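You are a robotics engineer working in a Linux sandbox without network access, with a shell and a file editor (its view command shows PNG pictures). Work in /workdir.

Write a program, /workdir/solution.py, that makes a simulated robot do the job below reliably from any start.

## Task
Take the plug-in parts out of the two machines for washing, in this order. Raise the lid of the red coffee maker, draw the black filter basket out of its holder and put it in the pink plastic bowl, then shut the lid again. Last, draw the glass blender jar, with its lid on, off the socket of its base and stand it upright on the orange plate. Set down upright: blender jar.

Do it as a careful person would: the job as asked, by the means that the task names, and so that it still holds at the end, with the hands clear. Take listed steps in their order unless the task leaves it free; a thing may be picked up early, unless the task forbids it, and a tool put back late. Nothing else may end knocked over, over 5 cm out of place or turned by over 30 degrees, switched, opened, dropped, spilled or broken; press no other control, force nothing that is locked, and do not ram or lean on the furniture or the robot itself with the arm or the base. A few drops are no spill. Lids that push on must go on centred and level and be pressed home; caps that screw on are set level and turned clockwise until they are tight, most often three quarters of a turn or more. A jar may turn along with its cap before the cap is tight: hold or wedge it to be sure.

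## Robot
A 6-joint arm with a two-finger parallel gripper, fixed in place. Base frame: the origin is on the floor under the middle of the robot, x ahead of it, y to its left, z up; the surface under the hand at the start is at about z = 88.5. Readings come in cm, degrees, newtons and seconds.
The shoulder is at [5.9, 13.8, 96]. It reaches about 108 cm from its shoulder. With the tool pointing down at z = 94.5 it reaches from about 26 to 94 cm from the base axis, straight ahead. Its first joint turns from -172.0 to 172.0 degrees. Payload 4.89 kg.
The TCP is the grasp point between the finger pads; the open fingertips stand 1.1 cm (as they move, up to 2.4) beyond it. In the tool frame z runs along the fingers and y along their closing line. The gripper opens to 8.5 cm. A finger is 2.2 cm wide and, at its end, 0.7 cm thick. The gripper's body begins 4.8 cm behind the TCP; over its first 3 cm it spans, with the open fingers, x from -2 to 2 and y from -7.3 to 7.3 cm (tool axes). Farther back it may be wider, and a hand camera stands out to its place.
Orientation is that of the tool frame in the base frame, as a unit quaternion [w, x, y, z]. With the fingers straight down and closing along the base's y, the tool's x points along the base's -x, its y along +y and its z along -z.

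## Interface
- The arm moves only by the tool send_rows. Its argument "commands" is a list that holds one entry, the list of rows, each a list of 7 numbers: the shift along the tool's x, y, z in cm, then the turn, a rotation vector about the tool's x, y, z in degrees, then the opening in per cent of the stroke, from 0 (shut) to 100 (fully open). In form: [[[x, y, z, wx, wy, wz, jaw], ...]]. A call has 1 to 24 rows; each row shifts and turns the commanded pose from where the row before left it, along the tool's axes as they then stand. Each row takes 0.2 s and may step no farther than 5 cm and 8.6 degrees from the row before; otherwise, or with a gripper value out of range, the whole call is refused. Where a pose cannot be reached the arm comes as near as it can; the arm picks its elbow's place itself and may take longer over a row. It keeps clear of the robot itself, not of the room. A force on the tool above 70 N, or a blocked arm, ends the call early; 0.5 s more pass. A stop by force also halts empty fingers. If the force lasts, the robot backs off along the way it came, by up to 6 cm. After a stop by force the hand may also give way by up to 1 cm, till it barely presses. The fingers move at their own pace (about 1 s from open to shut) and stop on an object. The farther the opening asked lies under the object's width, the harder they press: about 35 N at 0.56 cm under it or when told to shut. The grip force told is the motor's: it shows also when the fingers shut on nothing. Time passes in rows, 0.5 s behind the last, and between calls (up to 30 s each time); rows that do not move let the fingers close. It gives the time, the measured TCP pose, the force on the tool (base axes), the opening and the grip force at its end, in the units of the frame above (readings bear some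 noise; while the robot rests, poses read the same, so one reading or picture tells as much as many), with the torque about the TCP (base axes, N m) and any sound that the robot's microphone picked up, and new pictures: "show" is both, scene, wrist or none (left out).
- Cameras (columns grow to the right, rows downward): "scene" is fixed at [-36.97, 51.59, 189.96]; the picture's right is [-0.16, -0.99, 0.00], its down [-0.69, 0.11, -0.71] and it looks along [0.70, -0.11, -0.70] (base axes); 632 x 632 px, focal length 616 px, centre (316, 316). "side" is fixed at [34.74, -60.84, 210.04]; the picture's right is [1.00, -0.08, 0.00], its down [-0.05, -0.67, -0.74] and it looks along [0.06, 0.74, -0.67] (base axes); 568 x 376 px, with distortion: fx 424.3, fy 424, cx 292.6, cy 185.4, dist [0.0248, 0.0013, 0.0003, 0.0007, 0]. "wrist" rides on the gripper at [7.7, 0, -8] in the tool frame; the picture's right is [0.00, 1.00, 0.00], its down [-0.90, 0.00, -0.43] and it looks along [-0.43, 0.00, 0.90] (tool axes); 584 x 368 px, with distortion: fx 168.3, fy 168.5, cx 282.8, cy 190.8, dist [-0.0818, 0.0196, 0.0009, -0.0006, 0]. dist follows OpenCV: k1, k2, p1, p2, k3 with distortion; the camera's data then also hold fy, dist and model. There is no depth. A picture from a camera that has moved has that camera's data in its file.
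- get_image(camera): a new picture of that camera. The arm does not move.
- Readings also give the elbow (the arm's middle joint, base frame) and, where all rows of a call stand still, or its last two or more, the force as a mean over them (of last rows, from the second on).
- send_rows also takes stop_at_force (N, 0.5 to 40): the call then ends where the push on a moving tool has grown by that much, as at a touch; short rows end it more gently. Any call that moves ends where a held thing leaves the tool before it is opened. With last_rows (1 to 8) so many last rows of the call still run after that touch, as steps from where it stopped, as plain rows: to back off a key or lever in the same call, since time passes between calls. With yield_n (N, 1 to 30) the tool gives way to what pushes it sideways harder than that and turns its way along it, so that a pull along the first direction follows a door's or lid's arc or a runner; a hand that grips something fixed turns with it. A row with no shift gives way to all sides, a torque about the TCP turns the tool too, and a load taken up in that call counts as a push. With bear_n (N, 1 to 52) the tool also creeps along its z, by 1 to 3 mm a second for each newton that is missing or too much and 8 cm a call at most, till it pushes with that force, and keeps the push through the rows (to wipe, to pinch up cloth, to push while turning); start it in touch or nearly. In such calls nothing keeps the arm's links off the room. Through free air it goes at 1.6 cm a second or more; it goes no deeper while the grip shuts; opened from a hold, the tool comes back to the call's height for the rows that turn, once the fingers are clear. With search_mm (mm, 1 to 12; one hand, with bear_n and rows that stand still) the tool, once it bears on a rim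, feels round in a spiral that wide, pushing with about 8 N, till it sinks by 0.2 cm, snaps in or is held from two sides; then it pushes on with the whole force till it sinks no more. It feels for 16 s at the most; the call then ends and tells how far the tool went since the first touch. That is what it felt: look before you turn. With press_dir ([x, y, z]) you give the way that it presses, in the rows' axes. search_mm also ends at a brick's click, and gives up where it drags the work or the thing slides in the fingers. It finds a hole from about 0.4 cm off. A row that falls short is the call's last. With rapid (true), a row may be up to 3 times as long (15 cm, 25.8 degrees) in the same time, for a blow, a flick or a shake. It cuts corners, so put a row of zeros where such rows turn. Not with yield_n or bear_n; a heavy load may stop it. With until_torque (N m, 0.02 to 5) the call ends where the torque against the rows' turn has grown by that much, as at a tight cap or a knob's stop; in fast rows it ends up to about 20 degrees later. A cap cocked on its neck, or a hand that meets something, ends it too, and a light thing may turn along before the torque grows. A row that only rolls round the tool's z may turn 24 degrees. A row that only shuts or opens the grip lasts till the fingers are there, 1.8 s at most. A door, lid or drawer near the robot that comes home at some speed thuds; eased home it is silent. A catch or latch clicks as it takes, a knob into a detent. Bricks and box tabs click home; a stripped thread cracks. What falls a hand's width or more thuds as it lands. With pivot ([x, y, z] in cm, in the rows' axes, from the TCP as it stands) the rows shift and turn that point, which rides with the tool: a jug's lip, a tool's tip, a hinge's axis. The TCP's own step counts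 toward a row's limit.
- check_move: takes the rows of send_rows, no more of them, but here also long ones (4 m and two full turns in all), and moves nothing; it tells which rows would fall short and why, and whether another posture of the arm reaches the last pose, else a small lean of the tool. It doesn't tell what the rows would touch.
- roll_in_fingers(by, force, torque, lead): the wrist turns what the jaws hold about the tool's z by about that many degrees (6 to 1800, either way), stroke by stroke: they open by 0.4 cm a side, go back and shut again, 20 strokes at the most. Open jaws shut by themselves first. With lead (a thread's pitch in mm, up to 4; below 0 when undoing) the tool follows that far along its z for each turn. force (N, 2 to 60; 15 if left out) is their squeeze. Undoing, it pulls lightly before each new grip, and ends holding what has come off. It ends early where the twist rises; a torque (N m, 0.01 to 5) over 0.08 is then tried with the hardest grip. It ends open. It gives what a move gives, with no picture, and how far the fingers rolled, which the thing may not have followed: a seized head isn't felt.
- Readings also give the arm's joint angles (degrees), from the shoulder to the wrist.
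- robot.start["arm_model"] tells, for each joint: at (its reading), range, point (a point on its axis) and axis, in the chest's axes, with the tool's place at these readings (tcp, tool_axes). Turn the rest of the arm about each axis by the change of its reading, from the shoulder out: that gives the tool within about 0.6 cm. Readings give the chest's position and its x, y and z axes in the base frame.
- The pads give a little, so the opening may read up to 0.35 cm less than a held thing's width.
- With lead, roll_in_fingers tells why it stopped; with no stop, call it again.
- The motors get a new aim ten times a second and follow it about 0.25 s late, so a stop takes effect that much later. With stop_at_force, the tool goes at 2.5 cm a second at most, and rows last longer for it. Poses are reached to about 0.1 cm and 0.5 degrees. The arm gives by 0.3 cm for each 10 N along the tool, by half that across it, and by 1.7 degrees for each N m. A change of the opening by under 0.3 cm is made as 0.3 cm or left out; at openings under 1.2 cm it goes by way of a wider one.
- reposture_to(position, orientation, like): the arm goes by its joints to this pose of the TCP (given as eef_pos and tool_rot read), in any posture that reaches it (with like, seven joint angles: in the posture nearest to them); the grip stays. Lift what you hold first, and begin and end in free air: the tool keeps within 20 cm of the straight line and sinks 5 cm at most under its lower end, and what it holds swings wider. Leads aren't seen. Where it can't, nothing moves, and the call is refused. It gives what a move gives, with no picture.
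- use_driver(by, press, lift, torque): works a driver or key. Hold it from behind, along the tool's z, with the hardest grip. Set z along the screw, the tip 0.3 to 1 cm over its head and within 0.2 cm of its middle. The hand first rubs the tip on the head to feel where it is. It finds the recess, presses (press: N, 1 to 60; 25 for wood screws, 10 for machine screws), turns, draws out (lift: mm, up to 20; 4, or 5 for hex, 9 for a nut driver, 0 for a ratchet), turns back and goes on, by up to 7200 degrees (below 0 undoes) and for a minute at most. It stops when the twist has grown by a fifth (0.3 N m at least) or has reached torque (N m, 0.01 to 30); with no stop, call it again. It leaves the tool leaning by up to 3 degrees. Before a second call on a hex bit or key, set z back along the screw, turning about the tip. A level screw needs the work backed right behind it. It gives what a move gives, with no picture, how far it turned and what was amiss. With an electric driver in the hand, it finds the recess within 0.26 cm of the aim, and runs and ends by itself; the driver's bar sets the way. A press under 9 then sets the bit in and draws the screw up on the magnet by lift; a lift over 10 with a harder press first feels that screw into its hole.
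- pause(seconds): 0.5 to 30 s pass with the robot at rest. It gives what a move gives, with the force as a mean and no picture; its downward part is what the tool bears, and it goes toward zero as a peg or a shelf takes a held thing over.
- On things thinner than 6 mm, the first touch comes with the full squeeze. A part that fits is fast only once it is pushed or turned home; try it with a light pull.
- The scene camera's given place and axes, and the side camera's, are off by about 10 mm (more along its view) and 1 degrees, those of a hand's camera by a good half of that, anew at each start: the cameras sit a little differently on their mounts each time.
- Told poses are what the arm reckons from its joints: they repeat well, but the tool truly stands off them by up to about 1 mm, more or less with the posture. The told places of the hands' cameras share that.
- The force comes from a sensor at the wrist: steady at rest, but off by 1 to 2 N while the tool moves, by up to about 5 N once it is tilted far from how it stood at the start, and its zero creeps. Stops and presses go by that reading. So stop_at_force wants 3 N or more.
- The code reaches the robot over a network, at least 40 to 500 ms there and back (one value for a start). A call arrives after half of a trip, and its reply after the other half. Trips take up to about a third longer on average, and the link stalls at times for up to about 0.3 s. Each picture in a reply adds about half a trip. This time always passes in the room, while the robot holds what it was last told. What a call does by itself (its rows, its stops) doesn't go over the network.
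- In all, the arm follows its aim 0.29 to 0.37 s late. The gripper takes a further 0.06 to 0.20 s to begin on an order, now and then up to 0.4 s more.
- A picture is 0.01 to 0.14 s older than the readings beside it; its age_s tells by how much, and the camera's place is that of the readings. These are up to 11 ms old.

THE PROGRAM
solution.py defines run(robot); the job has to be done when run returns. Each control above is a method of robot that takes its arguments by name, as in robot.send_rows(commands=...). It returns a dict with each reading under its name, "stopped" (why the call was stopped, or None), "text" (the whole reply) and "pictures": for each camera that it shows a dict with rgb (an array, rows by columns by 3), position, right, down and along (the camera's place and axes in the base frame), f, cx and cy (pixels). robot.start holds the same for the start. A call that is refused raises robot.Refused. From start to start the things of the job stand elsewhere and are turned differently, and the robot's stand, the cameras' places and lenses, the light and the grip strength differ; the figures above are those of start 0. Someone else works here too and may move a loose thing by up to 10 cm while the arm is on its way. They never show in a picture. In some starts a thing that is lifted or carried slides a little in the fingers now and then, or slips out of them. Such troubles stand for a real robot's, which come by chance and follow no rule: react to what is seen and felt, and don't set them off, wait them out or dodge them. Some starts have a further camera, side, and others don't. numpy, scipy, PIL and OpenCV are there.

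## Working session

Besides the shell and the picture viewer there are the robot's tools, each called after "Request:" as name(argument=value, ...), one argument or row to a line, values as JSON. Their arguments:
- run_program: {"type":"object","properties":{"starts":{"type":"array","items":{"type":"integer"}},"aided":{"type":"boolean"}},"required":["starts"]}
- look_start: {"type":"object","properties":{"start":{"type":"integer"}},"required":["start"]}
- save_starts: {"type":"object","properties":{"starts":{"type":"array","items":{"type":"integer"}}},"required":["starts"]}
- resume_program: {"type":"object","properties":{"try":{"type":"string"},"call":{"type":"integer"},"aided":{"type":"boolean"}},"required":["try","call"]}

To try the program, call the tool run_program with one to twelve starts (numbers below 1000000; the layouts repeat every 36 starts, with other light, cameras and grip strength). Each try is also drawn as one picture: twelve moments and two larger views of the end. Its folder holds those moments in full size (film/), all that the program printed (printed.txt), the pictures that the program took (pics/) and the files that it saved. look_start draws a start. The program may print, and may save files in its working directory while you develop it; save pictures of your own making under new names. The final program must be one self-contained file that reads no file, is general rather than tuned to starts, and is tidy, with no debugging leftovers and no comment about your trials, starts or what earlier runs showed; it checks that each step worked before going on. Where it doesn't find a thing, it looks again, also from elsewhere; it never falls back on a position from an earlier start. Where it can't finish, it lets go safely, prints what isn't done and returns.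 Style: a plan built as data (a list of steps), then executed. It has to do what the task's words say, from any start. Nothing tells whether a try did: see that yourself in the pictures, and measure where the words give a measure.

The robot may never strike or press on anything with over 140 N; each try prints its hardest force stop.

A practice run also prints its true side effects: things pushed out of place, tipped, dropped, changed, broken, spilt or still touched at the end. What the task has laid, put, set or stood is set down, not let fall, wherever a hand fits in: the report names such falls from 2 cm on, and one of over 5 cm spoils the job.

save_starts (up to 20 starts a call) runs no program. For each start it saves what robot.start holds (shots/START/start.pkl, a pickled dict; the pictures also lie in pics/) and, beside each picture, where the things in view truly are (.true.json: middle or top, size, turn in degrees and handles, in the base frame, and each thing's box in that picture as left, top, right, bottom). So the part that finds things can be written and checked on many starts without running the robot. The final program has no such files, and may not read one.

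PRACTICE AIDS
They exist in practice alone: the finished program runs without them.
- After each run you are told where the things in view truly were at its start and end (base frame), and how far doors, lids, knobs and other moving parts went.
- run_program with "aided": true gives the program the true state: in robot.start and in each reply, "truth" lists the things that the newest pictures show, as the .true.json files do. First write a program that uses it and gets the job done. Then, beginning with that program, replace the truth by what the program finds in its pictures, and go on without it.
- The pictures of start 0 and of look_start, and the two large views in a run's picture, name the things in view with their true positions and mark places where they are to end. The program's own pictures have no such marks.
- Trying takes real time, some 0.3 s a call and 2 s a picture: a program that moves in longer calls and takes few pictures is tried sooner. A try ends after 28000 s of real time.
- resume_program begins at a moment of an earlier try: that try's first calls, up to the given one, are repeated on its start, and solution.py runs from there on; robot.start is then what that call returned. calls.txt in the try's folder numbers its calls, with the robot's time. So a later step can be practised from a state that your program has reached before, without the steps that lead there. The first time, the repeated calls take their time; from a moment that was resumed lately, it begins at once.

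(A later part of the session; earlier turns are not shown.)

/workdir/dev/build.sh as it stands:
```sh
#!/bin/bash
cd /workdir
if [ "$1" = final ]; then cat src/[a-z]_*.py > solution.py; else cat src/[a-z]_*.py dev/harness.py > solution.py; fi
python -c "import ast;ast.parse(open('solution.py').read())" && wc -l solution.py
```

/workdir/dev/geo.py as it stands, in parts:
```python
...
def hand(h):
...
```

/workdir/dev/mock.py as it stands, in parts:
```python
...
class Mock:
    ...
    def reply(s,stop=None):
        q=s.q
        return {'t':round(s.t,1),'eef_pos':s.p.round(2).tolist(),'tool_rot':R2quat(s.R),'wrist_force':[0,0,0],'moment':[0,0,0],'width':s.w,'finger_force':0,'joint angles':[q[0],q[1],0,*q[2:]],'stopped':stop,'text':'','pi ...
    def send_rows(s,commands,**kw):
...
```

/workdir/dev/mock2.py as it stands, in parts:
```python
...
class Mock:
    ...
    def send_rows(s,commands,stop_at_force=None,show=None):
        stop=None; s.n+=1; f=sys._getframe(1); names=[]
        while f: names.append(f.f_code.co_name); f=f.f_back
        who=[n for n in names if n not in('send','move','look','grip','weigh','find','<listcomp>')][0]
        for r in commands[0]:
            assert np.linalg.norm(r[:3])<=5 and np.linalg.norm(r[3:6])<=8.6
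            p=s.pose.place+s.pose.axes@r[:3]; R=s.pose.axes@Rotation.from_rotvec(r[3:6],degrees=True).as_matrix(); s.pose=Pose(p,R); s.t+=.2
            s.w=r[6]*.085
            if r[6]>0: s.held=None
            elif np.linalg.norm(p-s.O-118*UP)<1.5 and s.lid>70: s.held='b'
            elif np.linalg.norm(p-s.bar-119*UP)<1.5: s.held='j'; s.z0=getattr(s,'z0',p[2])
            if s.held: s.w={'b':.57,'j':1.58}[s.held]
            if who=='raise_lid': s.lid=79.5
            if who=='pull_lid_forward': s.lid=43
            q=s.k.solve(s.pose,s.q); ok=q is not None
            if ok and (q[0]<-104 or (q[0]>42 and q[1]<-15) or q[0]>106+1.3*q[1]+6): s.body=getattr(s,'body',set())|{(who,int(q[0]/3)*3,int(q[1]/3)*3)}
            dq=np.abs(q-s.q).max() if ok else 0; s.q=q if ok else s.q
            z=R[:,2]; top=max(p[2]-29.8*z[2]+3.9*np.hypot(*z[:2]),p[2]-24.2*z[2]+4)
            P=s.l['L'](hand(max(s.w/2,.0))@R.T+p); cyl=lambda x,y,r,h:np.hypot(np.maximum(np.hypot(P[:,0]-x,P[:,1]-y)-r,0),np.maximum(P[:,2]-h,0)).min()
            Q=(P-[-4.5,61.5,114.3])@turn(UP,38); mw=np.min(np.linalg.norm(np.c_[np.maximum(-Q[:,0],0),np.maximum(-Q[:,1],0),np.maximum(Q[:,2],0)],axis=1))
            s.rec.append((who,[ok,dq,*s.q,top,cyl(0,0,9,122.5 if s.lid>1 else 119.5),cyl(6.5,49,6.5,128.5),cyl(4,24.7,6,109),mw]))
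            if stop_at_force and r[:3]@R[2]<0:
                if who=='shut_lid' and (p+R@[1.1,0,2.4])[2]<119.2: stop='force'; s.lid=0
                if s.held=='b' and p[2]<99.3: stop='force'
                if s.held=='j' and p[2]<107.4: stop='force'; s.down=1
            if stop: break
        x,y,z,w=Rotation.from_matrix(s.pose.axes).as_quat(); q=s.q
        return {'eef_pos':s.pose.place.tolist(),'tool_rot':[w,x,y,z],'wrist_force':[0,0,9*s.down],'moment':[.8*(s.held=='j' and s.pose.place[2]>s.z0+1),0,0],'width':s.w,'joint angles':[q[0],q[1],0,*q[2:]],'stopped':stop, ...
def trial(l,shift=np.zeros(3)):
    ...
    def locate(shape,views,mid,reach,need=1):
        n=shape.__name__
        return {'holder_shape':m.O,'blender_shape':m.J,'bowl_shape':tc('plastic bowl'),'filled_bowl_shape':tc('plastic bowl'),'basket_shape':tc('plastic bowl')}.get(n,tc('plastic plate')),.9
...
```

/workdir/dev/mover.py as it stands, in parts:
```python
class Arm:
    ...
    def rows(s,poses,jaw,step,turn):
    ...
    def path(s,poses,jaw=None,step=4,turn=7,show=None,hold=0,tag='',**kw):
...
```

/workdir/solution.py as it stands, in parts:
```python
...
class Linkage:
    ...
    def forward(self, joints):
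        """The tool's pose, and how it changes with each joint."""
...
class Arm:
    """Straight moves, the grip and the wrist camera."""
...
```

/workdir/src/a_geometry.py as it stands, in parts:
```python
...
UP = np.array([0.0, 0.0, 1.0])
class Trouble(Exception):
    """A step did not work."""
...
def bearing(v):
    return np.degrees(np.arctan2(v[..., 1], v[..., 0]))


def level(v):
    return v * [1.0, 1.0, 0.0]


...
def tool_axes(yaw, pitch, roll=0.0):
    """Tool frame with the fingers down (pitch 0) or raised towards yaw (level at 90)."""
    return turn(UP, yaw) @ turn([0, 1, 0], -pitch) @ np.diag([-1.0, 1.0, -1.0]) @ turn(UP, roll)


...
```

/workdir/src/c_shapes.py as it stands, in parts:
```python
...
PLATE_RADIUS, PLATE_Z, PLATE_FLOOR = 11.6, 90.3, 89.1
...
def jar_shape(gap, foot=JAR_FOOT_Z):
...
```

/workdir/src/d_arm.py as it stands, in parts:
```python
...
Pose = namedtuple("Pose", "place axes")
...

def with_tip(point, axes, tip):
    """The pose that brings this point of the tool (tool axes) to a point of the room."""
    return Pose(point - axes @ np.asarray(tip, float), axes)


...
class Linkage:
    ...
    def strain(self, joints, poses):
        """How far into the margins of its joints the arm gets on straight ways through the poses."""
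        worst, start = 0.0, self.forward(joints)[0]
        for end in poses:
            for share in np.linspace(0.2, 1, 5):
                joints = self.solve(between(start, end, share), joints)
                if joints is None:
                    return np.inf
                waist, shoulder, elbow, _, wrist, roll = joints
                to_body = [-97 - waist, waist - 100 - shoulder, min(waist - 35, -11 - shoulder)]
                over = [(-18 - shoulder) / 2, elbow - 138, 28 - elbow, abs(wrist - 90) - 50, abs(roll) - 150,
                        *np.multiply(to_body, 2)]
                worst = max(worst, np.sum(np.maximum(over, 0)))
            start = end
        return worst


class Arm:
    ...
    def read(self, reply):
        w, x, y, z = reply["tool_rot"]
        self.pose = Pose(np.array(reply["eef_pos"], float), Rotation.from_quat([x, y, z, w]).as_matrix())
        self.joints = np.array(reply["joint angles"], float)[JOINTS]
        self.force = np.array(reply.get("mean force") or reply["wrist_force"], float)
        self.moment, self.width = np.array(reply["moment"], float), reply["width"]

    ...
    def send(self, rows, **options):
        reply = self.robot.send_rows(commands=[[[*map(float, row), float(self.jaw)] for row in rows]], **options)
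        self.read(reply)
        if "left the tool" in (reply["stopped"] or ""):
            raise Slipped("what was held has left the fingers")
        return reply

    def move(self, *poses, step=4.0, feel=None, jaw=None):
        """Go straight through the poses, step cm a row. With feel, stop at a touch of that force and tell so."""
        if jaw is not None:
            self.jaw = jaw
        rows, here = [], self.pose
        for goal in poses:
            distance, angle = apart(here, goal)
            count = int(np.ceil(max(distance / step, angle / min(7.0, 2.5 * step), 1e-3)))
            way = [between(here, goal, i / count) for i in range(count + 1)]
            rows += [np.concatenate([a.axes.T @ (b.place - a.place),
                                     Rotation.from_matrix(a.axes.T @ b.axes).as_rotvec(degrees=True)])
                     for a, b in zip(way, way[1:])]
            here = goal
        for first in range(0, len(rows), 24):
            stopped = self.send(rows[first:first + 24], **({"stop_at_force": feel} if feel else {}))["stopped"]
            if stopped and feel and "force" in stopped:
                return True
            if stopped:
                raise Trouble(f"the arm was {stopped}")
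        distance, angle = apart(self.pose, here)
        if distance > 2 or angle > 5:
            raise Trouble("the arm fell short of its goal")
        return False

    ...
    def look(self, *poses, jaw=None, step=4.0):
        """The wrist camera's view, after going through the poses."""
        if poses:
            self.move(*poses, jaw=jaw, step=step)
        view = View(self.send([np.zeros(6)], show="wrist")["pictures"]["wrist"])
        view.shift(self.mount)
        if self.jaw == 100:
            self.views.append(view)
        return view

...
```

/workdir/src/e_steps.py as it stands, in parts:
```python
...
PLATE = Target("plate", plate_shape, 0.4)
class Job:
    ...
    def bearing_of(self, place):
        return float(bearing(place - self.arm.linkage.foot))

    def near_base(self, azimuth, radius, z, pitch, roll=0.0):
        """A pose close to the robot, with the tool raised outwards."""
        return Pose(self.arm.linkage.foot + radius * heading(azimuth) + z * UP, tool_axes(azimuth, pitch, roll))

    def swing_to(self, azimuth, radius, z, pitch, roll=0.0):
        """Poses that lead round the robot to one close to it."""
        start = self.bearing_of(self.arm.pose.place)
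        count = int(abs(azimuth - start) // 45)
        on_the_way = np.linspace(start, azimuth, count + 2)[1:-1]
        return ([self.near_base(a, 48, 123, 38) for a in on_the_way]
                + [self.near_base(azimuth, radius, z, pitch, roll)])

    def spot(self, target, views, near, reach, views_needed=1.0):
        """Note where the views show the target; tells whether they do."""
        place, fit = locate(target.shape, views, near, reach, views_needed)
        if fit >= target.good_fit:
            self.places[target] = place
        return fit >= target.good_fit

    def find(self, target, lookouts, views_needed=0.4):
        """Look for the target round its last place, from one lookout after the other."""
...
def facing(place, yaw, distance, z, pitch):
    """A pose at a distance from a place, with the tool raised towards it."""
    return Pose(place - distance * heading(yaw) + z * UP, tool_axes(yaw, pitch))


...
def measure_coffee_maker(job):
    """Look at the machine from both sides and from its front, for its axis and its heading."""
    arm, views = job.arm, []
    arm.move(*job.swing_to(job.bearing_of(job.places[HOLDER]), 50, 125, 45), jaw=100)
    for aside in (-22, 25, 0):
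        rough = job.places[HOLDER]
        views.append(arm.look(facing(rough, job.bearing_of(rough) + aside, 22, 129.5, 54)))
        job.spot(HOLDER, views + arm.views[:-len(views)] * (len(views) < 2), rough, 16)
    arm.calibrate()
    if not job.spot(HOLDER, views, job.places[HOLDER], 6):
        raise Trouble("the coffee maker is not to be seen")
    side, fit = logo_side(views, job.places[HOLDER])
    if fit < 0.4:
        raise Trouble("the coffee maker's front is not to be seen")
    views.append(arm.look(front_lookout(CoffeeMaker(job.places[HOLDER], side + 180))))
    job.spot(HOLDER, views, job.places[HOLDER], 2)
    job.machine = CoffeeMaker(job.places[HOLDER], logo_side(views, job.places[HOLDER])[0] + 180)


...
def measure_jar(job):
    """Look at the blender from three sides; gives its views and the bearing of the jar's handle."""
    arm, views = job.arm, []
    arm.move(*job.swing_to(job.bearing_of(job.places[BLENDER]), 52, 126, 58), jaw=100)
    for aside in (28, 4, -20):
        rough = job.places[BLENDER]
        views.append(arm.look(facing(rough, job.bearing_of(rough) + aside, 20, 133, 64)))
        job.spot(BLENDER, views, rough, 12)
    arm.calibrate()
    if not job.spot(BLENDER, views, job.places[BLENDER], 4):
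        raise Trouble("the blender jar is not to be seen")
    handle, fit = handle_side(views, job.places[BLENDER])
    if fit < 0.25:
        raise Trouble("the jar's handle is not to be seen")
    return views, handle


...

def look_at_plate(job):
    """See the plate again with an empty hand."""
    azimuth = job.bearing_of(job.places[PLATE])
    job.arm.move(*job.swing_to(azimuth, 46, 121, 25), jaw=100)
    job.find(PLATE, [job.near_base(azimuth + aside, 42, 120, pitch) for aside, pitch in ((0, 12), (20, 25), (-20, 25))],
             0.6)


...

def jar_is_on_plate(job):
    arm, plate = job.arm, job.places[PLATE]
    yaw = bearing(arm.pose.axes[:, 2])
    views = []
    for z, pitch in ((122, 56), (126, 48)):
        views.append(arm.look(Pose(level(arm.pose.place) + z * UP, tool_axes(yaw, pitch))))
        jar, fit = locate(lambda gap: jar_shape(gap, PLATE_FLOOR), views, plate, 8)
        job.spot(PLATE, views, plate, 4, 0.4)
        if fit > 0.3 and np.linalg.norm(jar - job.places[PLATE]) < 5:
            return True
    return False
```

```bash
cd /workdir; cat > dev/ed.py <<'E'
def sub(f,a,b):
    f='/workdir/'+f; s=open(f).read(); assert s.count(a)>=1,(f,a); open(f,'w').write(s.replace(a,b))
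def fun(f,name,new):
    """replace a top-level def (or a method, if new is indented)"""
    import re
    f='/workdir/'+f; s=open(f).read(); ind=re.match(' *',new).group()
    a=s.index('\n'+ind+'def '+name+'(')+1
    m=re.search(r'\n\n+(?= {0,%d}\S)'%len(ind),s[a:])
    b=a+m.start() if m else len(s.rstrip('\n'))
    open(f,'w').write(s[:a]+new.rstrip('\n')+s[b:])
E
python - <<'E'
import sys; sys.path.insert(0,'dev')
from ed import *
sub('src/d_arm.py','''def with_tip(''','''class FellShort(Trouble):
    """The arm does not reach where it was sent."""


def with_tip(''')
sub('src/d_arm.py','''            stopped = self.send(rows[first:first + 24], **({"stop_at_force": feel} if feel else {}))["stopped"]
            if stopped and feel and "force" in stopped:
                return True
            if stopped:
                raise Trouble(f"the arm was {stopped}")
''','''            reply = self.send(rows[first:first + 24], **({"stop_at_force": feel} if feel else {}))
            if feel and "force" in (reply["stopped"] or ""):
                return True
            if reply["stopped"]:
                raise Trouble(f"the arm was {reply['stopped']}")
            if "out of reach" in reply["text"]:
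                break
''')
sub('src/d_arm.py','raise Trouble("the arm fell short of its goal")','raise FellShort("the arm fell short of its goal")')
sub('src/d_arm.py','''        """The wrist camera's view, after going through the poses."""
        if poses:
            self.move(*poses, jaw=jaw, step=step)
''','''        """The wrist camera's view, after going through the poses as far as the arm gets."""
        with suppress(FellShort):
            self.move(*poses, jaw=jaw, step=step)
''')
fun('src/e_steps.py','look_at_plate','''def look_at_plate(job):
    """See the plate again with an empty hand."""
    azimuth = job.bearing_of(job.places[PLATE])
    job.arm.move(*job.swing_to(azimuth, 50, 120, 12), jaw=100)
    job.find(PLATE, [job.near_base(azimuth + aside, radius, 120, pitch)
                     for aside, radius, pitch in ((0, 48, 8), (-20, 52, 22), (20, 52, 22), (0, 48, -10))], 0.6)
''')
fun('src/e_steps.py','jar_is_on_plate','''def jar_is_on_plate(job):
    arm, plate = job.arm, job.places[PLATE]
    yaw, views = bearing(arm.pose.axes[:, 2]), []
    for pose in (Pose(level(arm.pose.place) + 122 * UP, tool_axes(yaw, 40)), facing(plate, yaw - 40, 14, 122, 40)):
        views.append(arm.look(pose))
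        jar, fit = locate(lambda gap: jar_shape(gap, PLATE_FLOOR), views, plate, 8)
        job.spot(PLATE, views, plate, 4, 0.4)
        if fit > 0.3 and np.linalg.norm(jar - job.places[PLATE]) < 5:
            return True
    return False
''')
sub('dev/mock2.py',"'stopped':stop,","'stopped':stop,'text':'',")
E
cd dev; python mock2.py | cut -c1-220
```

```text
0 [] [] [('measure_jar', 42, -21), ('measure_jar', 42, -15), ('measure_jar', 54, -15), ('measure_jar', 48, -18)]
1 [] [] [('jar_is_on_plate', 42, -15), ('jar_is_on_plate', 45, -15)]
2 [] [] [('leave_handle', 102, -6), ('measure_jar', 48, -15), ('measure_jar', 48, -18), ('jar_is_on_plate', 93, -18)]
3 [] [] [('measure_jar', 45, -18), ('measure_jar', 42, -21), ('look_at_plate', 42, -15), ('measure_jar', 48, -15)]
8 [] [] [('jar_is_on_plate', 42, -18), ('jar_is_on_plate', 45, -18), ('jar_is_on_plate', 48, -18)]
9 [] [] [('measure_coffee_maker', -102, -9)]
11 [] [] [('jar_is_on_plate', 42, -18)]
16 [] [] [('jar_is_on_plate', 66, -15), ('jar_is_on_plate', 63, -18), ('jar_is_on_plate', 60, -21), ('lower_jar', 54, -15)]
22 [] [] [('jar_is_on_plate', 51, -15), ('jar_is_on_plate', 48, -15)]
23 [] [] [('jar_is_on_plate', 48, -21), ('jar_is_on_plate', 54, -18), ('jar_is_on_plate', 54, -15), ('jar_is_on_plate', 51, -18)]
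27 [] [] [('jar_is_on_plate', 42, -15), ('jar_is_on_plate', 45, -15)]
31 [] [] [('jar_is_on_plate', 42, -15)]
33 [] [] [('jar_is_on_plate', 54, -15), ('jar_is_on_plate', 57, -15), ('jar_is_on_plate', 51, -18)]
calls 100 t 89.20000000000073
                       dq, q1 q2 q3 q4 q5 q6 ranges, top, clear cm/blender/moka/microwave
                survey  16  -79..19    -29..12     47..116    41..152    63..90    -75..17   173.4 [ 8.8 17.1 10.1 27.5]
  measure_coffee_maker  14 -105..41    -29..9      89..115   104..162    40..110   -61..16   150.2 [ 5.4 27.7 22.8 29.7]
             raise_lid  19  -98..27    -10..35     53..130   151..209    38..74    -33..-3   146.0 [ 0.  36.5 22.8 57.2]
               see_lid  13  -99..23    -17..25     70..112   143..187    34..69    -33..-4   147.5 [ 6.2 37.3 28.2 58. ]
           draw_basket  13  -98..26    -14..35     42..106   103..174    36..78    -37..71   151.3 [ 0.  34.4 19.2 53.3]
          lower_basket   9  -98..11    -35..16     73..137    71..155    46..114   -32..141  151.0 [ 7.7 32.2 18.5 40.1]
           move_basket   3  -86..-14   -34..12    105..137    84..155    60..115   -35..143  130.4 [10.1 32.2 17.7 40.1]
     basket_is_in_bowl   7  -86..-15   -35..7      84..132    59..142    60..115   -35..143  147.8 [10.1 34.  19.7 41.4]
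              shut_lid  13  -99..23    -30..26     68..120    65..199    38..119   -37..136  150.3 [ 0.  33.3 22.2 44.8]
      pull_lid_forward   8  -94..24     -1..42     42..106   168..191    33..63    -10..-3   146.6 [ 3.9 36.7 27.9 58.4]
         look_at_plate  12  -95..61    -24..9      92..114    91..175    37..88    -31..-10  151.9 [10.1 22.1 21.1 25.5]
           measure_jar  11  -65..70    -24..24     65..119    96..160    34..109   -46..10   150.8 [16.1 13.3 20.9 20. ]
              draw_jar   8  -24..74      2..56     27..100   131..171   106..118     8..21   148.4 [39.6  0.  23.8  4.2]
             lower_jar   4  -23..89    -24..28     78..142   145..214   107..141     9..44   144.4 [22.6 11.9 20.9 12.5]
          leave_handle   5  -18..102   -20..29     97..144   142..216   109..149    11..66   126.6 [22.6 18.7 20.4 12. ]
       jar_is_on_plate  21  -12..100   -29..16     83..135   104..191   105..143    16..66   147.3 [31.6 27.5 27.3 18.9]
```

```bash
cd /workdir; cat > dev/x6.py <<'E'

def run(robot):
    import re
    arm = Arm(robot); k = arm.linkage
    def rows_to(poses):
        rows, here = [], arm.pose
        for b in poses:
            rows.append([*map(float, here.axes.T @ (b.place - here.place)), *map(float, Rotation.from_matrix(here.axes.T @ b.axes).as_rotvec(degrees=True)), 100.0]); here = b
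        return [rows]
    def first(qa, qb):
        qa, qb = np.array(qa, float), np.array(qb, float)
        qs = [arm.joints + s * (qa - arm.joints) for s in (.25, .5, .75, 1)] + [qa + s * (qb - qa) for s in np.linspace(0, 1, 21)[1:]]
        t = robot.check_move(commands=rows_to([k.forward(q)[0] for q in qs]))['text']
        m = re.search(r'row (\d+)', t)
        return qs[int(m.group(1)) - 1] if m else qb * np.nan
    for q3 in (100, 135):
        print(q3, ' '.join('%d:%.0f' % (q1, first([q1, 8, q3, 150, 100, 20], [q1, -32, q3, 150, 100, 20])[1]) for q1 in range(20, 125, 5)))
        print(q3, ' '.join('%d:%.0f' % (q2, first([-95, q2, q3, 140, 70, 20], [-125, q2, q3, 140, 70, 20])[0]) for q2 in range(-35, 25, 5)))
E
cat src/[a-z]_*.py dev/x6.py > solution.py
```

```text
(no output)
```

Request:
run_program(
  starts=[20],
  aided=true,
)

```text
start 20: the program ran to its end; ended at 4 s after 66 calls; force stops 0; side effects: none; picture: runs/012_start20/film.png
truly, at the start (base frame, cm): coffee maker lid middle [47.7, -66.3, 120.2], turned to 8.8 degrees (shut 0.0, open 82.0); filter basket middle [45.2, -64.3, 113.0], turned -129.0 degrees; plastic bowl middle [19.0, -50.0, 91.8], turned -114.0 degrees; blender jar middle [85.3, -32.6, 113.8], turned 63.0 degrees; plastic plate middle [56.1, -19.3, 89.5], turned 153.0 degrees; microwave door middle [86.9, 8.3, 102.5], turned to 0.0 degrees (shut 0.0, open 95.0)
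truly, at the end (base frame, cm): coffee maker lid middle [47.7, -66.3, 120.2], turned to 8.8 degrees (shut 0.0, open 82.0); filter basket middle [45.2, -64.3, 113.0], turned -129.0 degrees; plastic bowl middle [19.0, -50.0, 91.8], turned -114.0 degrees; blender jar middle [85.3, -32.6, 113.8], turned 63.0 degrees; plastic plate middle [56.1, -19.3, 89.5], turned 153.0 degrees; microwave door middle [86.9, 8.3, 102.5], turned to 0.0 degrees (shut 0.0, open 95.0)
truly, parts that move: coffee maker lid turns from 0 (shut) to 82 (open) degrees: 8.8 at the start, 8.8 to 8.8 on the way, 8.8 at the end; microwave door turns from 0 (shut) to 95 (open) degrees: 0 at the start, 0 to 0 on the way, 0 at the end
100 20:nan 25:nan 30:-32 35:-22 40:-20 45:-18 50:-18 55:-16 60:-16 65:-18 70:-18 75:-16 80:-14 85:-12 90:-10 95:-8 100:-8 105:-6 110:-4 115:-2 120:2
100 -35:-98 -30:-102 -25:-106 -20:-108 -15:-107 -10:-110 -5:-116 0:-116 5:-116 10:-116 15:-112 20:-110
135 20:nan 25:nan 30:-32 35:-22 40:-20 45:-18 50:-18 55:-18 60:-18 65:-18 70:-18 75:-16 80:-14 85:-12 90:-12 95:-10 100:-8 105:-6 110:-4 115:-2 120:0
135 -35:-119 -30:-113 -25:-112 -20:-110 -15:-108 -10:-107 -5:-107 0:-108 5:-110 10:-112 15:-114 20:-112
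```

```bash
cd /workdir; python - <<'E'
import sys; sys.path.insert(0,'dev')
from ed import *
sub('src/d_arm.py','[-97 - waist, waist - 100 - shoulder, min(waist - 35, -11 - shoulder)]','[-98 - waist, np.interp(waist, [20, 40, 75, 120], [-36, -15, -11, 5]) - shoulder]')
sub('src/e_steps.py','self.near_base(a, 48, 123, 38)','self.near_base(a, 54, 123, 36)')
sub('src/e_steps.py','BLENDER]), 52, 126, 58)','BLENDER]), 57, 124, 42)')
sub('src/e_steps.py','HOLDER]), 50, 125, 45)','HOLDER]), 52, 125, 45)')
sub('dev/mock2.py',"(q[0]<-104 or (q[0]>42 and q[1]<-15) or q[0]>106+1.3*q[1]+6)","(q[0]<-105 or q[1]<np.interp(q[0],[25,30,35,45,75,120],[-60,-31,-21,-17,-15,3]))")
E
cd dev; python mock2.py | cut -c1-220
```

```text
0 [] [] [('jar_is_on_plate', 93, -12), ('jar_is_on_plate', 93, -6), ('jar_is_on_plate', 90, -12), ('jar_is_on_plate', 87, -15)]
1 [] [] [('jar_is_on_plate', 42, -15)]
2 [] [] [('jar_is_on_plate', 96, -9), ('jar_is_on_plate', 93, -12), ('jar_is_on_plate', 99, -6)]
5 [] [] [('jar_is_on_plate', 33, -24), ('jar_is_on_plate', 36, -18), ('jar_is_on_plate', 36, -21)]
8 [] [] [('jar_is_on_plate', 45, -18), ('jar_is_on_plate', 42, -18), ('jar_is_on_plate', 48, -18)]
11 [] [] [('jar_is_on_plate', 39, -21), ('jar_is_on_plate', 42, -18), ('jar_is_on_plate', 36, -21)]
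16 [] [] [('jar_is_on_plate', 63, -18), ('jar_is_on_plate', 57, -21), ('jar_is_on_plate', 60, -21), ('jar_is_on_plate', 66, -15)]
23 [] [] [('jar_is_on_plate', 54, -18), ('jar_is_on_plate', 48, -21), ('jar_is_on_plate', 51, -18)]
33 [] [] [('jar_is_on_plate', 51, -18), ('jar_is_on_plate', 54, -15)]
calls 100 t 88.60000000000072
                       dq, q1 q2 q3 q4 q5 q6 ranges, top, clear cm/blender/moka/microwave
                survey  16  -79..19    -29..12     47..116    41..152    63..90    -75..17   173.4 [ 8.8 17.1 10.1 23.8]
  measure_coffee_maker  14 -105..41    -28..9      89..113   104..162    40..110   -61..16   150.2 [ 5.4 21.9 22.8 24.1]
             raise_lid  19  -98..27    -10..35     53..130   151..209    38..74    -33..-3   146.0 [ 0.  36.5 22.8 57.2]
               see_lid  13  -99..23    -17..25     70..112   143..187    34..69    -33..-4   147.5 [ 6.2 37.3 28.2 58. ]
           draw_basket  13  -98..26    -14..35     42..106   103..174    36..78    -37..71   151.3 [ 0.  34.4 19.2 53.3]
          lower_basket   9  -98..11    -35..16     73..137    71..155    46..114   -32..141  151.0 [ 7.7 32.2 18.5 40.1]
           move_basket   3  -86..-14   -34..12    105..137    84..155    60..115   -35..143  130.4 [10.1 32.2 17.7 40.1]
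     basket_is_in_bowl   7  -86..-15   -35..7      84..132    59..142    60..115   -35..143  147.8 [10.1 34.  19.7 41.4]
              shut_lid  13  -99..23    -30..26     68..120    65..199    38..119   -37..136  150.3 [ 0.  33.3 22.2 44.8]
      pull_lid_forward   8  -94..24     -1..42     42..106   168..191    33..63    -10..-3   146.6 [ 3.9 36.7 27.9 58.4]
         look_at_plate  12  -95..61    -20..9      92..111    91..175    37..88    -31..-10  151.9 [10.1 22.1 19.6 25.5]
           measure_jar  11  -65..70    -14..24     65..104    95..160    34..109   -46..10   150.7 [15.9 13.3 19.9 20. ]
              draw_jar   8  -24..74      2..56     27..100   131..171   106..118     8..21   148.4 [39.6  0.  23.8  4.2]
             lower_jar   4  -23..90    -24..28     78..142   143..214   107..144     9..49   144.4 [22.6 11.9 20.9 12.5]
          leave_handle   5  -18..102   -20..29     97..144   141..216   109..149    11..69   126.6 [22.6 18.7 20.4 12. ]
       jar_is_on_plate  21  -12..101   -29..16     83..135   104..191   105..144    16..69   147.3 [31.6 27.5 27.3 18.9]
```

```bash
cd /workdir; dev/build.sh
```

```text
1041 solution.py
```

Request:
run_program(
  starts=[0,20,10,3],
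  aided=true,
)

```text
start 0: the program ran to its end; ended at 244 s after 108 calls; force stops 0; side effects: none; picture: runs/013_start0/film.png
truly, at the start (base frame, cm): coffee maker lid middle [73.4, 54.7, 120.2], turned to 8.8 degrees (shut 0.0, open 82.0); filter basket middle [71.4, 52.3, 113.0], turned -39.0 degrees; plastic bowl middle [56.7, 11.6, 91.8], turned -127.0 degrees; blender jar middle [39.7, 92.4, 113.8], turned 153.0 degrees; plastic plate middle [17.1, 51.8, 89.5], turned -154.0 degrees; crockery cupboard middle door middle [43.7, 38.4, 178.5], turned to 70.0 degrees (shut 0.0, open 100.0)
truly, at the end (base frame, cm): coffee maker lid middle [73.3, 54.6, 118.7], turned to -0.0 degrees (shut 0.0, open 82.0); filter basket middle [56.7, 11.5, 94.1], turned -38.0 degrees; plastic bowl middle [56.7, 11.6, 91.8], turned -127.0 degrees; blender jar middle [14.8, 51.5, 101.0], turned 147.0 degrees; plastic plate middle [17.1, 51.8, 89.5], turned -154.0 degrees; blender lid middle [16.3, 50.5, 113.6], turned -33.0 degrees; blender rotor middle [16.3, 50.5, 92.7], turned to -0.0 degrees (shut 0.0, open 360.0); oven knob middle [-17.9, 36.5, 79.8], turned to 0.0 degrees (shut 0.0, open 190.0); microwave power dial middle [19.4, 90.3, 106.3], turned to 0.0 degrees (shut 0.0, open 140.0)
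truly, parts that move: coffee maker lid turns from 0 (shut) to 82 (open) degrees: 8.8 at the start, -0 to 79 on the way, -0 at the end; crockery cupboard middle door turns from 0 (shut) to 100 (open) degrees: 70 at the start, 70 to 70 on the way, 70 at the end; coffee maker switch slides from 0 (shut) to 3 (open) mm: -0 at the start, -0 to -0 on the way, -0 at the end; squeezer arm turns from 0 (shut) to 130 (open) degrees: 0 at the start, 0 to 0 on the way, 0 at the end; sandwich maker lid turns from 0 (shut) to 100 (open) degrees: -0 at the start, -0 to -0 on the way, -0 at the end; cutlery chest upper drawer slides from 0 (shut) to 380 (open) mm: 0 at the start, 0 to 0 on the way, 0 at the end; microwave power dial turns from 0 (shut) to 140 (open) degrees: 0 at the start, 0 to 0 on the way, 0 at the end; blender dial turns from 0 (shut) to 120 (open) degrees: 0 at the start, 0 to 0 on the way, 0 at the end
Done: find the machines, the bowl and the plate
Done: measure the coffee maker
Done: raise the coffee maker's lid
Done: put the filter basket in the bowl
Done: shut the coffee maker's lid
Done: find the plate again
stand the blender jar on the plate: the check shows that it did not work
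stand the blender jar on the plate: the arm fell short of its goal
stand the blender jar on the plate: the arm fell short of its goal
Not done: stand the blender jar on the plate

start 20: the program ran to its end; ended at 218 s after 106 calls; force stops 0; side effects: none; picture: runs/013_start20/film.png
truly, at the start (base frame, cm): coffee maker lid middle [47.7, -66.3, 120.2], turned to 8.8 degrees (shut 0.0, open 82.0); filter basket middle [45.2, -64.3, 113.0], turned -129.0 degrees; plastic bowl middle [19.0, -50.0, 91.8], turned -114.0 degrees; blender jar middle [85.3, -32.6, 113.8], turned 63.0 degrees; plastic plate middle [56.1, -19.3, 89.5], turned 153.0 degrees; microwave door middle [86.9, 8.3, 102.5], turned to 0.0 degrees (shut 0.0, open 95.0)
truly, at the end (base frame, cm): coffee maker lid middle [47.6, -66.2, 118.7], turned to -0.0 degrees (shut 0.0, open 82.0); filter basket middle [19.0, -50.0, 94.1], turned 152.0 degrees; plastic bowl middle [19.0, -50.0, 91.8], turned -115.0 degrees; blender jar middle [55.8, -16.5, 101.0], turned 55.0 degrees; plastic plate middle [56.1, -19.4, 89.5], turned 153.0 degrees; blender lid middle [54.8, -18.0, 113.7], turned -125.0 degrees; blender rotor middle [54.7, -17.9, 92.8], turned to 0.0 degrees (shut 0.0, open 360.0); microwave power dial middle [83.2, -12.3, 106.3], turned to 0.0 degrees (shut 0.0, open 140.0); microwave time dial middle [83.2, -12.3, 100.0], turned to -0.0 degrees (shut 0.0, open 240.0); microwave door middle [86.9, 8.3, 102.5], turned to 0.0 degrees (shut 0.0, open 95.0); microwave stop button middle [84.0, -10.3, 93.7], slid to -0.0 (shut 0.0, open 0.3); microwave start button middle [83.6, -14.5, 93.7], slid to -0.0 (shut 0.0, open 0.3); blender dial middle [77.8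, -30.9, 94.9], turned to 0.0 degrees (shut 0.0, open 120.0)
truly, parts that move: coffee maker lid turns from 0 (shut) to 82 (open) degrees: 8.8 at the start, -0 to 79.3 on the way, -0 at the end; microwave door turns from 0 (shut) to 95 (open) degrees: 0 at the start, 0 to 0 on the way, 0 at the end; microwave power dial turns from 0 (shut) to 140 (open) degrees: 0 at the start, 0 to 0 on the way, 0 at the end; microwave time dial turns from 0 (shut) to 240 (open) degrees: -0 at the start, -0 to -0 on the way, -0 at the end; blender dial turns from 0 (shut) to 120 (open) degrees: 0 at the start, 0 to 0 on the way, 0 at the end; blender rotor turns from 0 (shut) to 360 (open) degrees: 0 at the start, 0 to 0 on the way, 0 at the end; oven knob turns from 0 (shut) to 190 (open) degrees: 0 at the start, 0 to 0 on the way, 0 at the end; coffee maker switch slides from 0 (shut) to 3 (open) mm: -0 at the start, -0 to -0 on the way, -0 at the end
Done: find the machines, the bowl and the plate
Done: measure the coffee maker
Done: raise the coffee maker's lid
Done: put the filter basket in the bowl
Done: shut the coffee maker's lid
Done: find the plate again
Done: stand the blender jar on the plate

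start 10: the program ran to its end; ended at 224 s after 104 calls; force stops 0; side effects: none; picture: runs/013_start10/film.png
truly, at the start (base frame, cm): coffee maker lid middle [80.6, -18.2, 120.2], turned to 8.8 degrees (shut 0.0, open 82.0); filter basket middle [77.5, -18.5, 113.0], turned -84.0 degrees; plastic bowl middle [47.4, -34.0, 91.8], turned 67.0 degrees; blender jar middle [83.4, 32.3, 113.8], turned 108.0 degrees; plastic plate middle [48.4, -4.9, 89.5], turned -157.0 degrees; moka pot top middle [83.2, 5.2, 102.9], turned -30.0 degrees; coffee carafe middle [75.8, -15.8, 99.6], turned 121.0 degrees; moka pot middle [81.5, 6.2, 92.5], turned -30.0 degrees; coffee maker switch middle [68.8, -17.0, 90.3], slid to -0.0 (shut 0.0, open 0.3); coffee maker middle [79.7, -18.3, 103.3], turned -84.0 degrees; blender dial middle [76.8, 28.2, 94.9], turned to 0.0 degrees (shut 0.0, open 120.0); strainer middle [94.5, 2.1, 119.7], turned -90.0 degrees; blender rotor middle [84.0, 30.5, 105.5], turned to 0.0 degrees (shut 0.0, open 360.0); strainer middle [94.6, 17.1, 119.1], turned -90.0 degrees; blender base middle [84.0, 30.5, 95.8], turned -72.0 degrees; blender lid middle [84.0, 30.5, 126.4], turned -72.0 degrees
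truly, at the end (base frame, cm): coffee maker lid middle [80.4, -18.2, 118.7], turned to -0.0 degrees (shut 0.0, open 82.0); filter basket middle [47.4, -34.0, 94.1], turned -82.0 degrees; plastic bowl middle [47.4, -34.0, 91.8], turned 67.0 degrees; blender jar middle [47.7, -2.9, 101.0], turned 67.0 degrees; plastic plate middle [48.4, -5.0, 89.5], turned -157.0 degrees; blender lid middle [46.9, -4.5, 113.6], turned -114.0 degrees; blender rotor middle [47.0, -4.6, 92.7], turned to -0.0 degrees (shut 0.0, open 360.0); moka pot top middle [83.2, 5.2, 102.9], turned -30.0 degrees
truly, parts that move: coffee maker lid turns from 0 (shut) to 82 (open) degrees: 8.8 at the start, -0 to 79.6 on the way, -0 at the end; coffee maker switch slides from 0 (shut) to 3 (open) mm: -0 at the start, -0 to -0 on the way, -0 at the end; blender dial turns from 0 (shut) to 120 (open) degrees: 0 at the start, 0 to 0 on the way, 0 at the end; blender rotor turns from 0 (shut) to 360 (open) degrees: 0 at the start, 0 to 0 on the way, -0 at the end; microwave power dial turns from 0 (shut) to 140 (open) degrees: 0 at the start, 0 to 0 on the way, 0 at the end; microwave time dial turns from 0 (shut) to 240 (open) degrees: -0 at the start, -0 to -0 on the way, -0 at the end; microwave door turns from 0 (shut) to 95 (open) degrees: 0 at the start, 0 to 0 on the way, 0 at the end; microwave start button slides from 0 (shut) to 3 (open) mm: -0 at the start, -0 to -0 on the way, -0 at the end
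Done: find the machines, the bowl and the plate
Done: measure the coffee maker
Done: raise the coffee maker's lid
Done: put the filter basket in the bowl
Done: shut the coffee maker's lid
Done: find the plate again
Done: stand the blender jar on the plate

start 3: the program ran to its end; ended at 262 s after 108 calls; force stops 0; side effects: none; picture: runs/013_start3/film.png
truly, at the start (base frame, cm): coffee maker lid middle [76.9, 44.1, 120.2], turned to 8.8 degrees (shut 0.0, open 82.0); filter basket middle [74.9, 41.7, 113.0], turned -39.0 degrees; plastic bowl middle [54.0, 11.0, 91.8], turned -103.0 degrees; blender jar middle [43.3, 81.8, 113.8], turned 153.0 degrees; plastic plate middle [21.6, 55.2, 89.5], turned -5.0 degrees
truly, at the end (base frame, cm): coffee maker lid middle [76.7, 44.0, 118.7], turned to -0.0 degrees (shut 0.0, open 82.0); filter basket middle [54.1, 11.0, 94.1], turned -38.0 degrees; plastic bowl middle [54.0, 11.0, 91.8], turned -103.0 degrees; blender jar middle [17.0, 56.2, 101.3], turned 152.0 degrees; plastic plate middle [21.6, 55.2, 89.5], turned -5.0 degrees; blender lid middle [19.5, 55.6, 113.9], turned -28.0 degrees; blender rotor middle [18.1, 55.2, 93.0], turned to -0.4 degrees (shut 0.0, open 360.0); microwave power dial middle [22.9, 79.7, 106.3], turned to 0.0 degrees (shut 0.0, open 140.0); microwave door middle [2.3, 83.4, 102.5], turned to 0.0 degrees (shut 0.0, open 95.0); microwave time dial middle [22.9, 79.6, 100.0], turned to -0.0 degrees (shut 0.0, open 240.0); microwave stop button middle [20.9, 80.5, 93.7], slid to -0.0 (shut 0.0, open 0.3); microwave start button middle [25.1, 80.0, 93.7], slid to -0.0 (shut 0.0, open 0.3)
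truly, parts that move: coffee maker lid turns from 0 (shut) to 82 (open) degrees: 8.8 at the start, -0 to 79.6 on the way, -0 at the end; coffee maker switch slides from 0 (shut) to 3 (open) mm: -0 at the start, -0 to -0 on the way, -0 at the end; squeezer arm turns from 0 (shut) to 130 (open) degrees: 0 at the start, 0 to 0 on the way, 0 at the end; sandwich maker lid turns from 0 (shut) to 100 (open) degrees: -0 at the start, -0 to -0 on the way, -0 at the end; cutlery chest upper drawer slides from 0 (shut) to 380 (open) mm: 0 at the start, 0 to 0 on the way, 0 at the end; microwave power dial turns from 0 (shut) to 140 (open) degrees: 0 at the start, 0 to 0 on the way, 0 at the end; microwave time dial turns from 0 (shut) to 240 (open) degrees: -0 at the start, -0 to -0 on the way, -0 at the end; microwave start button slides from 0 (shut) to 3 (open) mm: -0 at the start, -0 to -0 on the way, -0 at the end
Done: find the machines, the bowl and the plate
Done: measure the coffee maker
Done: raise the coffee maker's lid
Done: put the filter basket in the bowl
Done: shut the coffee maker's lid
Done: find the plate again
Done: stand the blender jar on the plate
```

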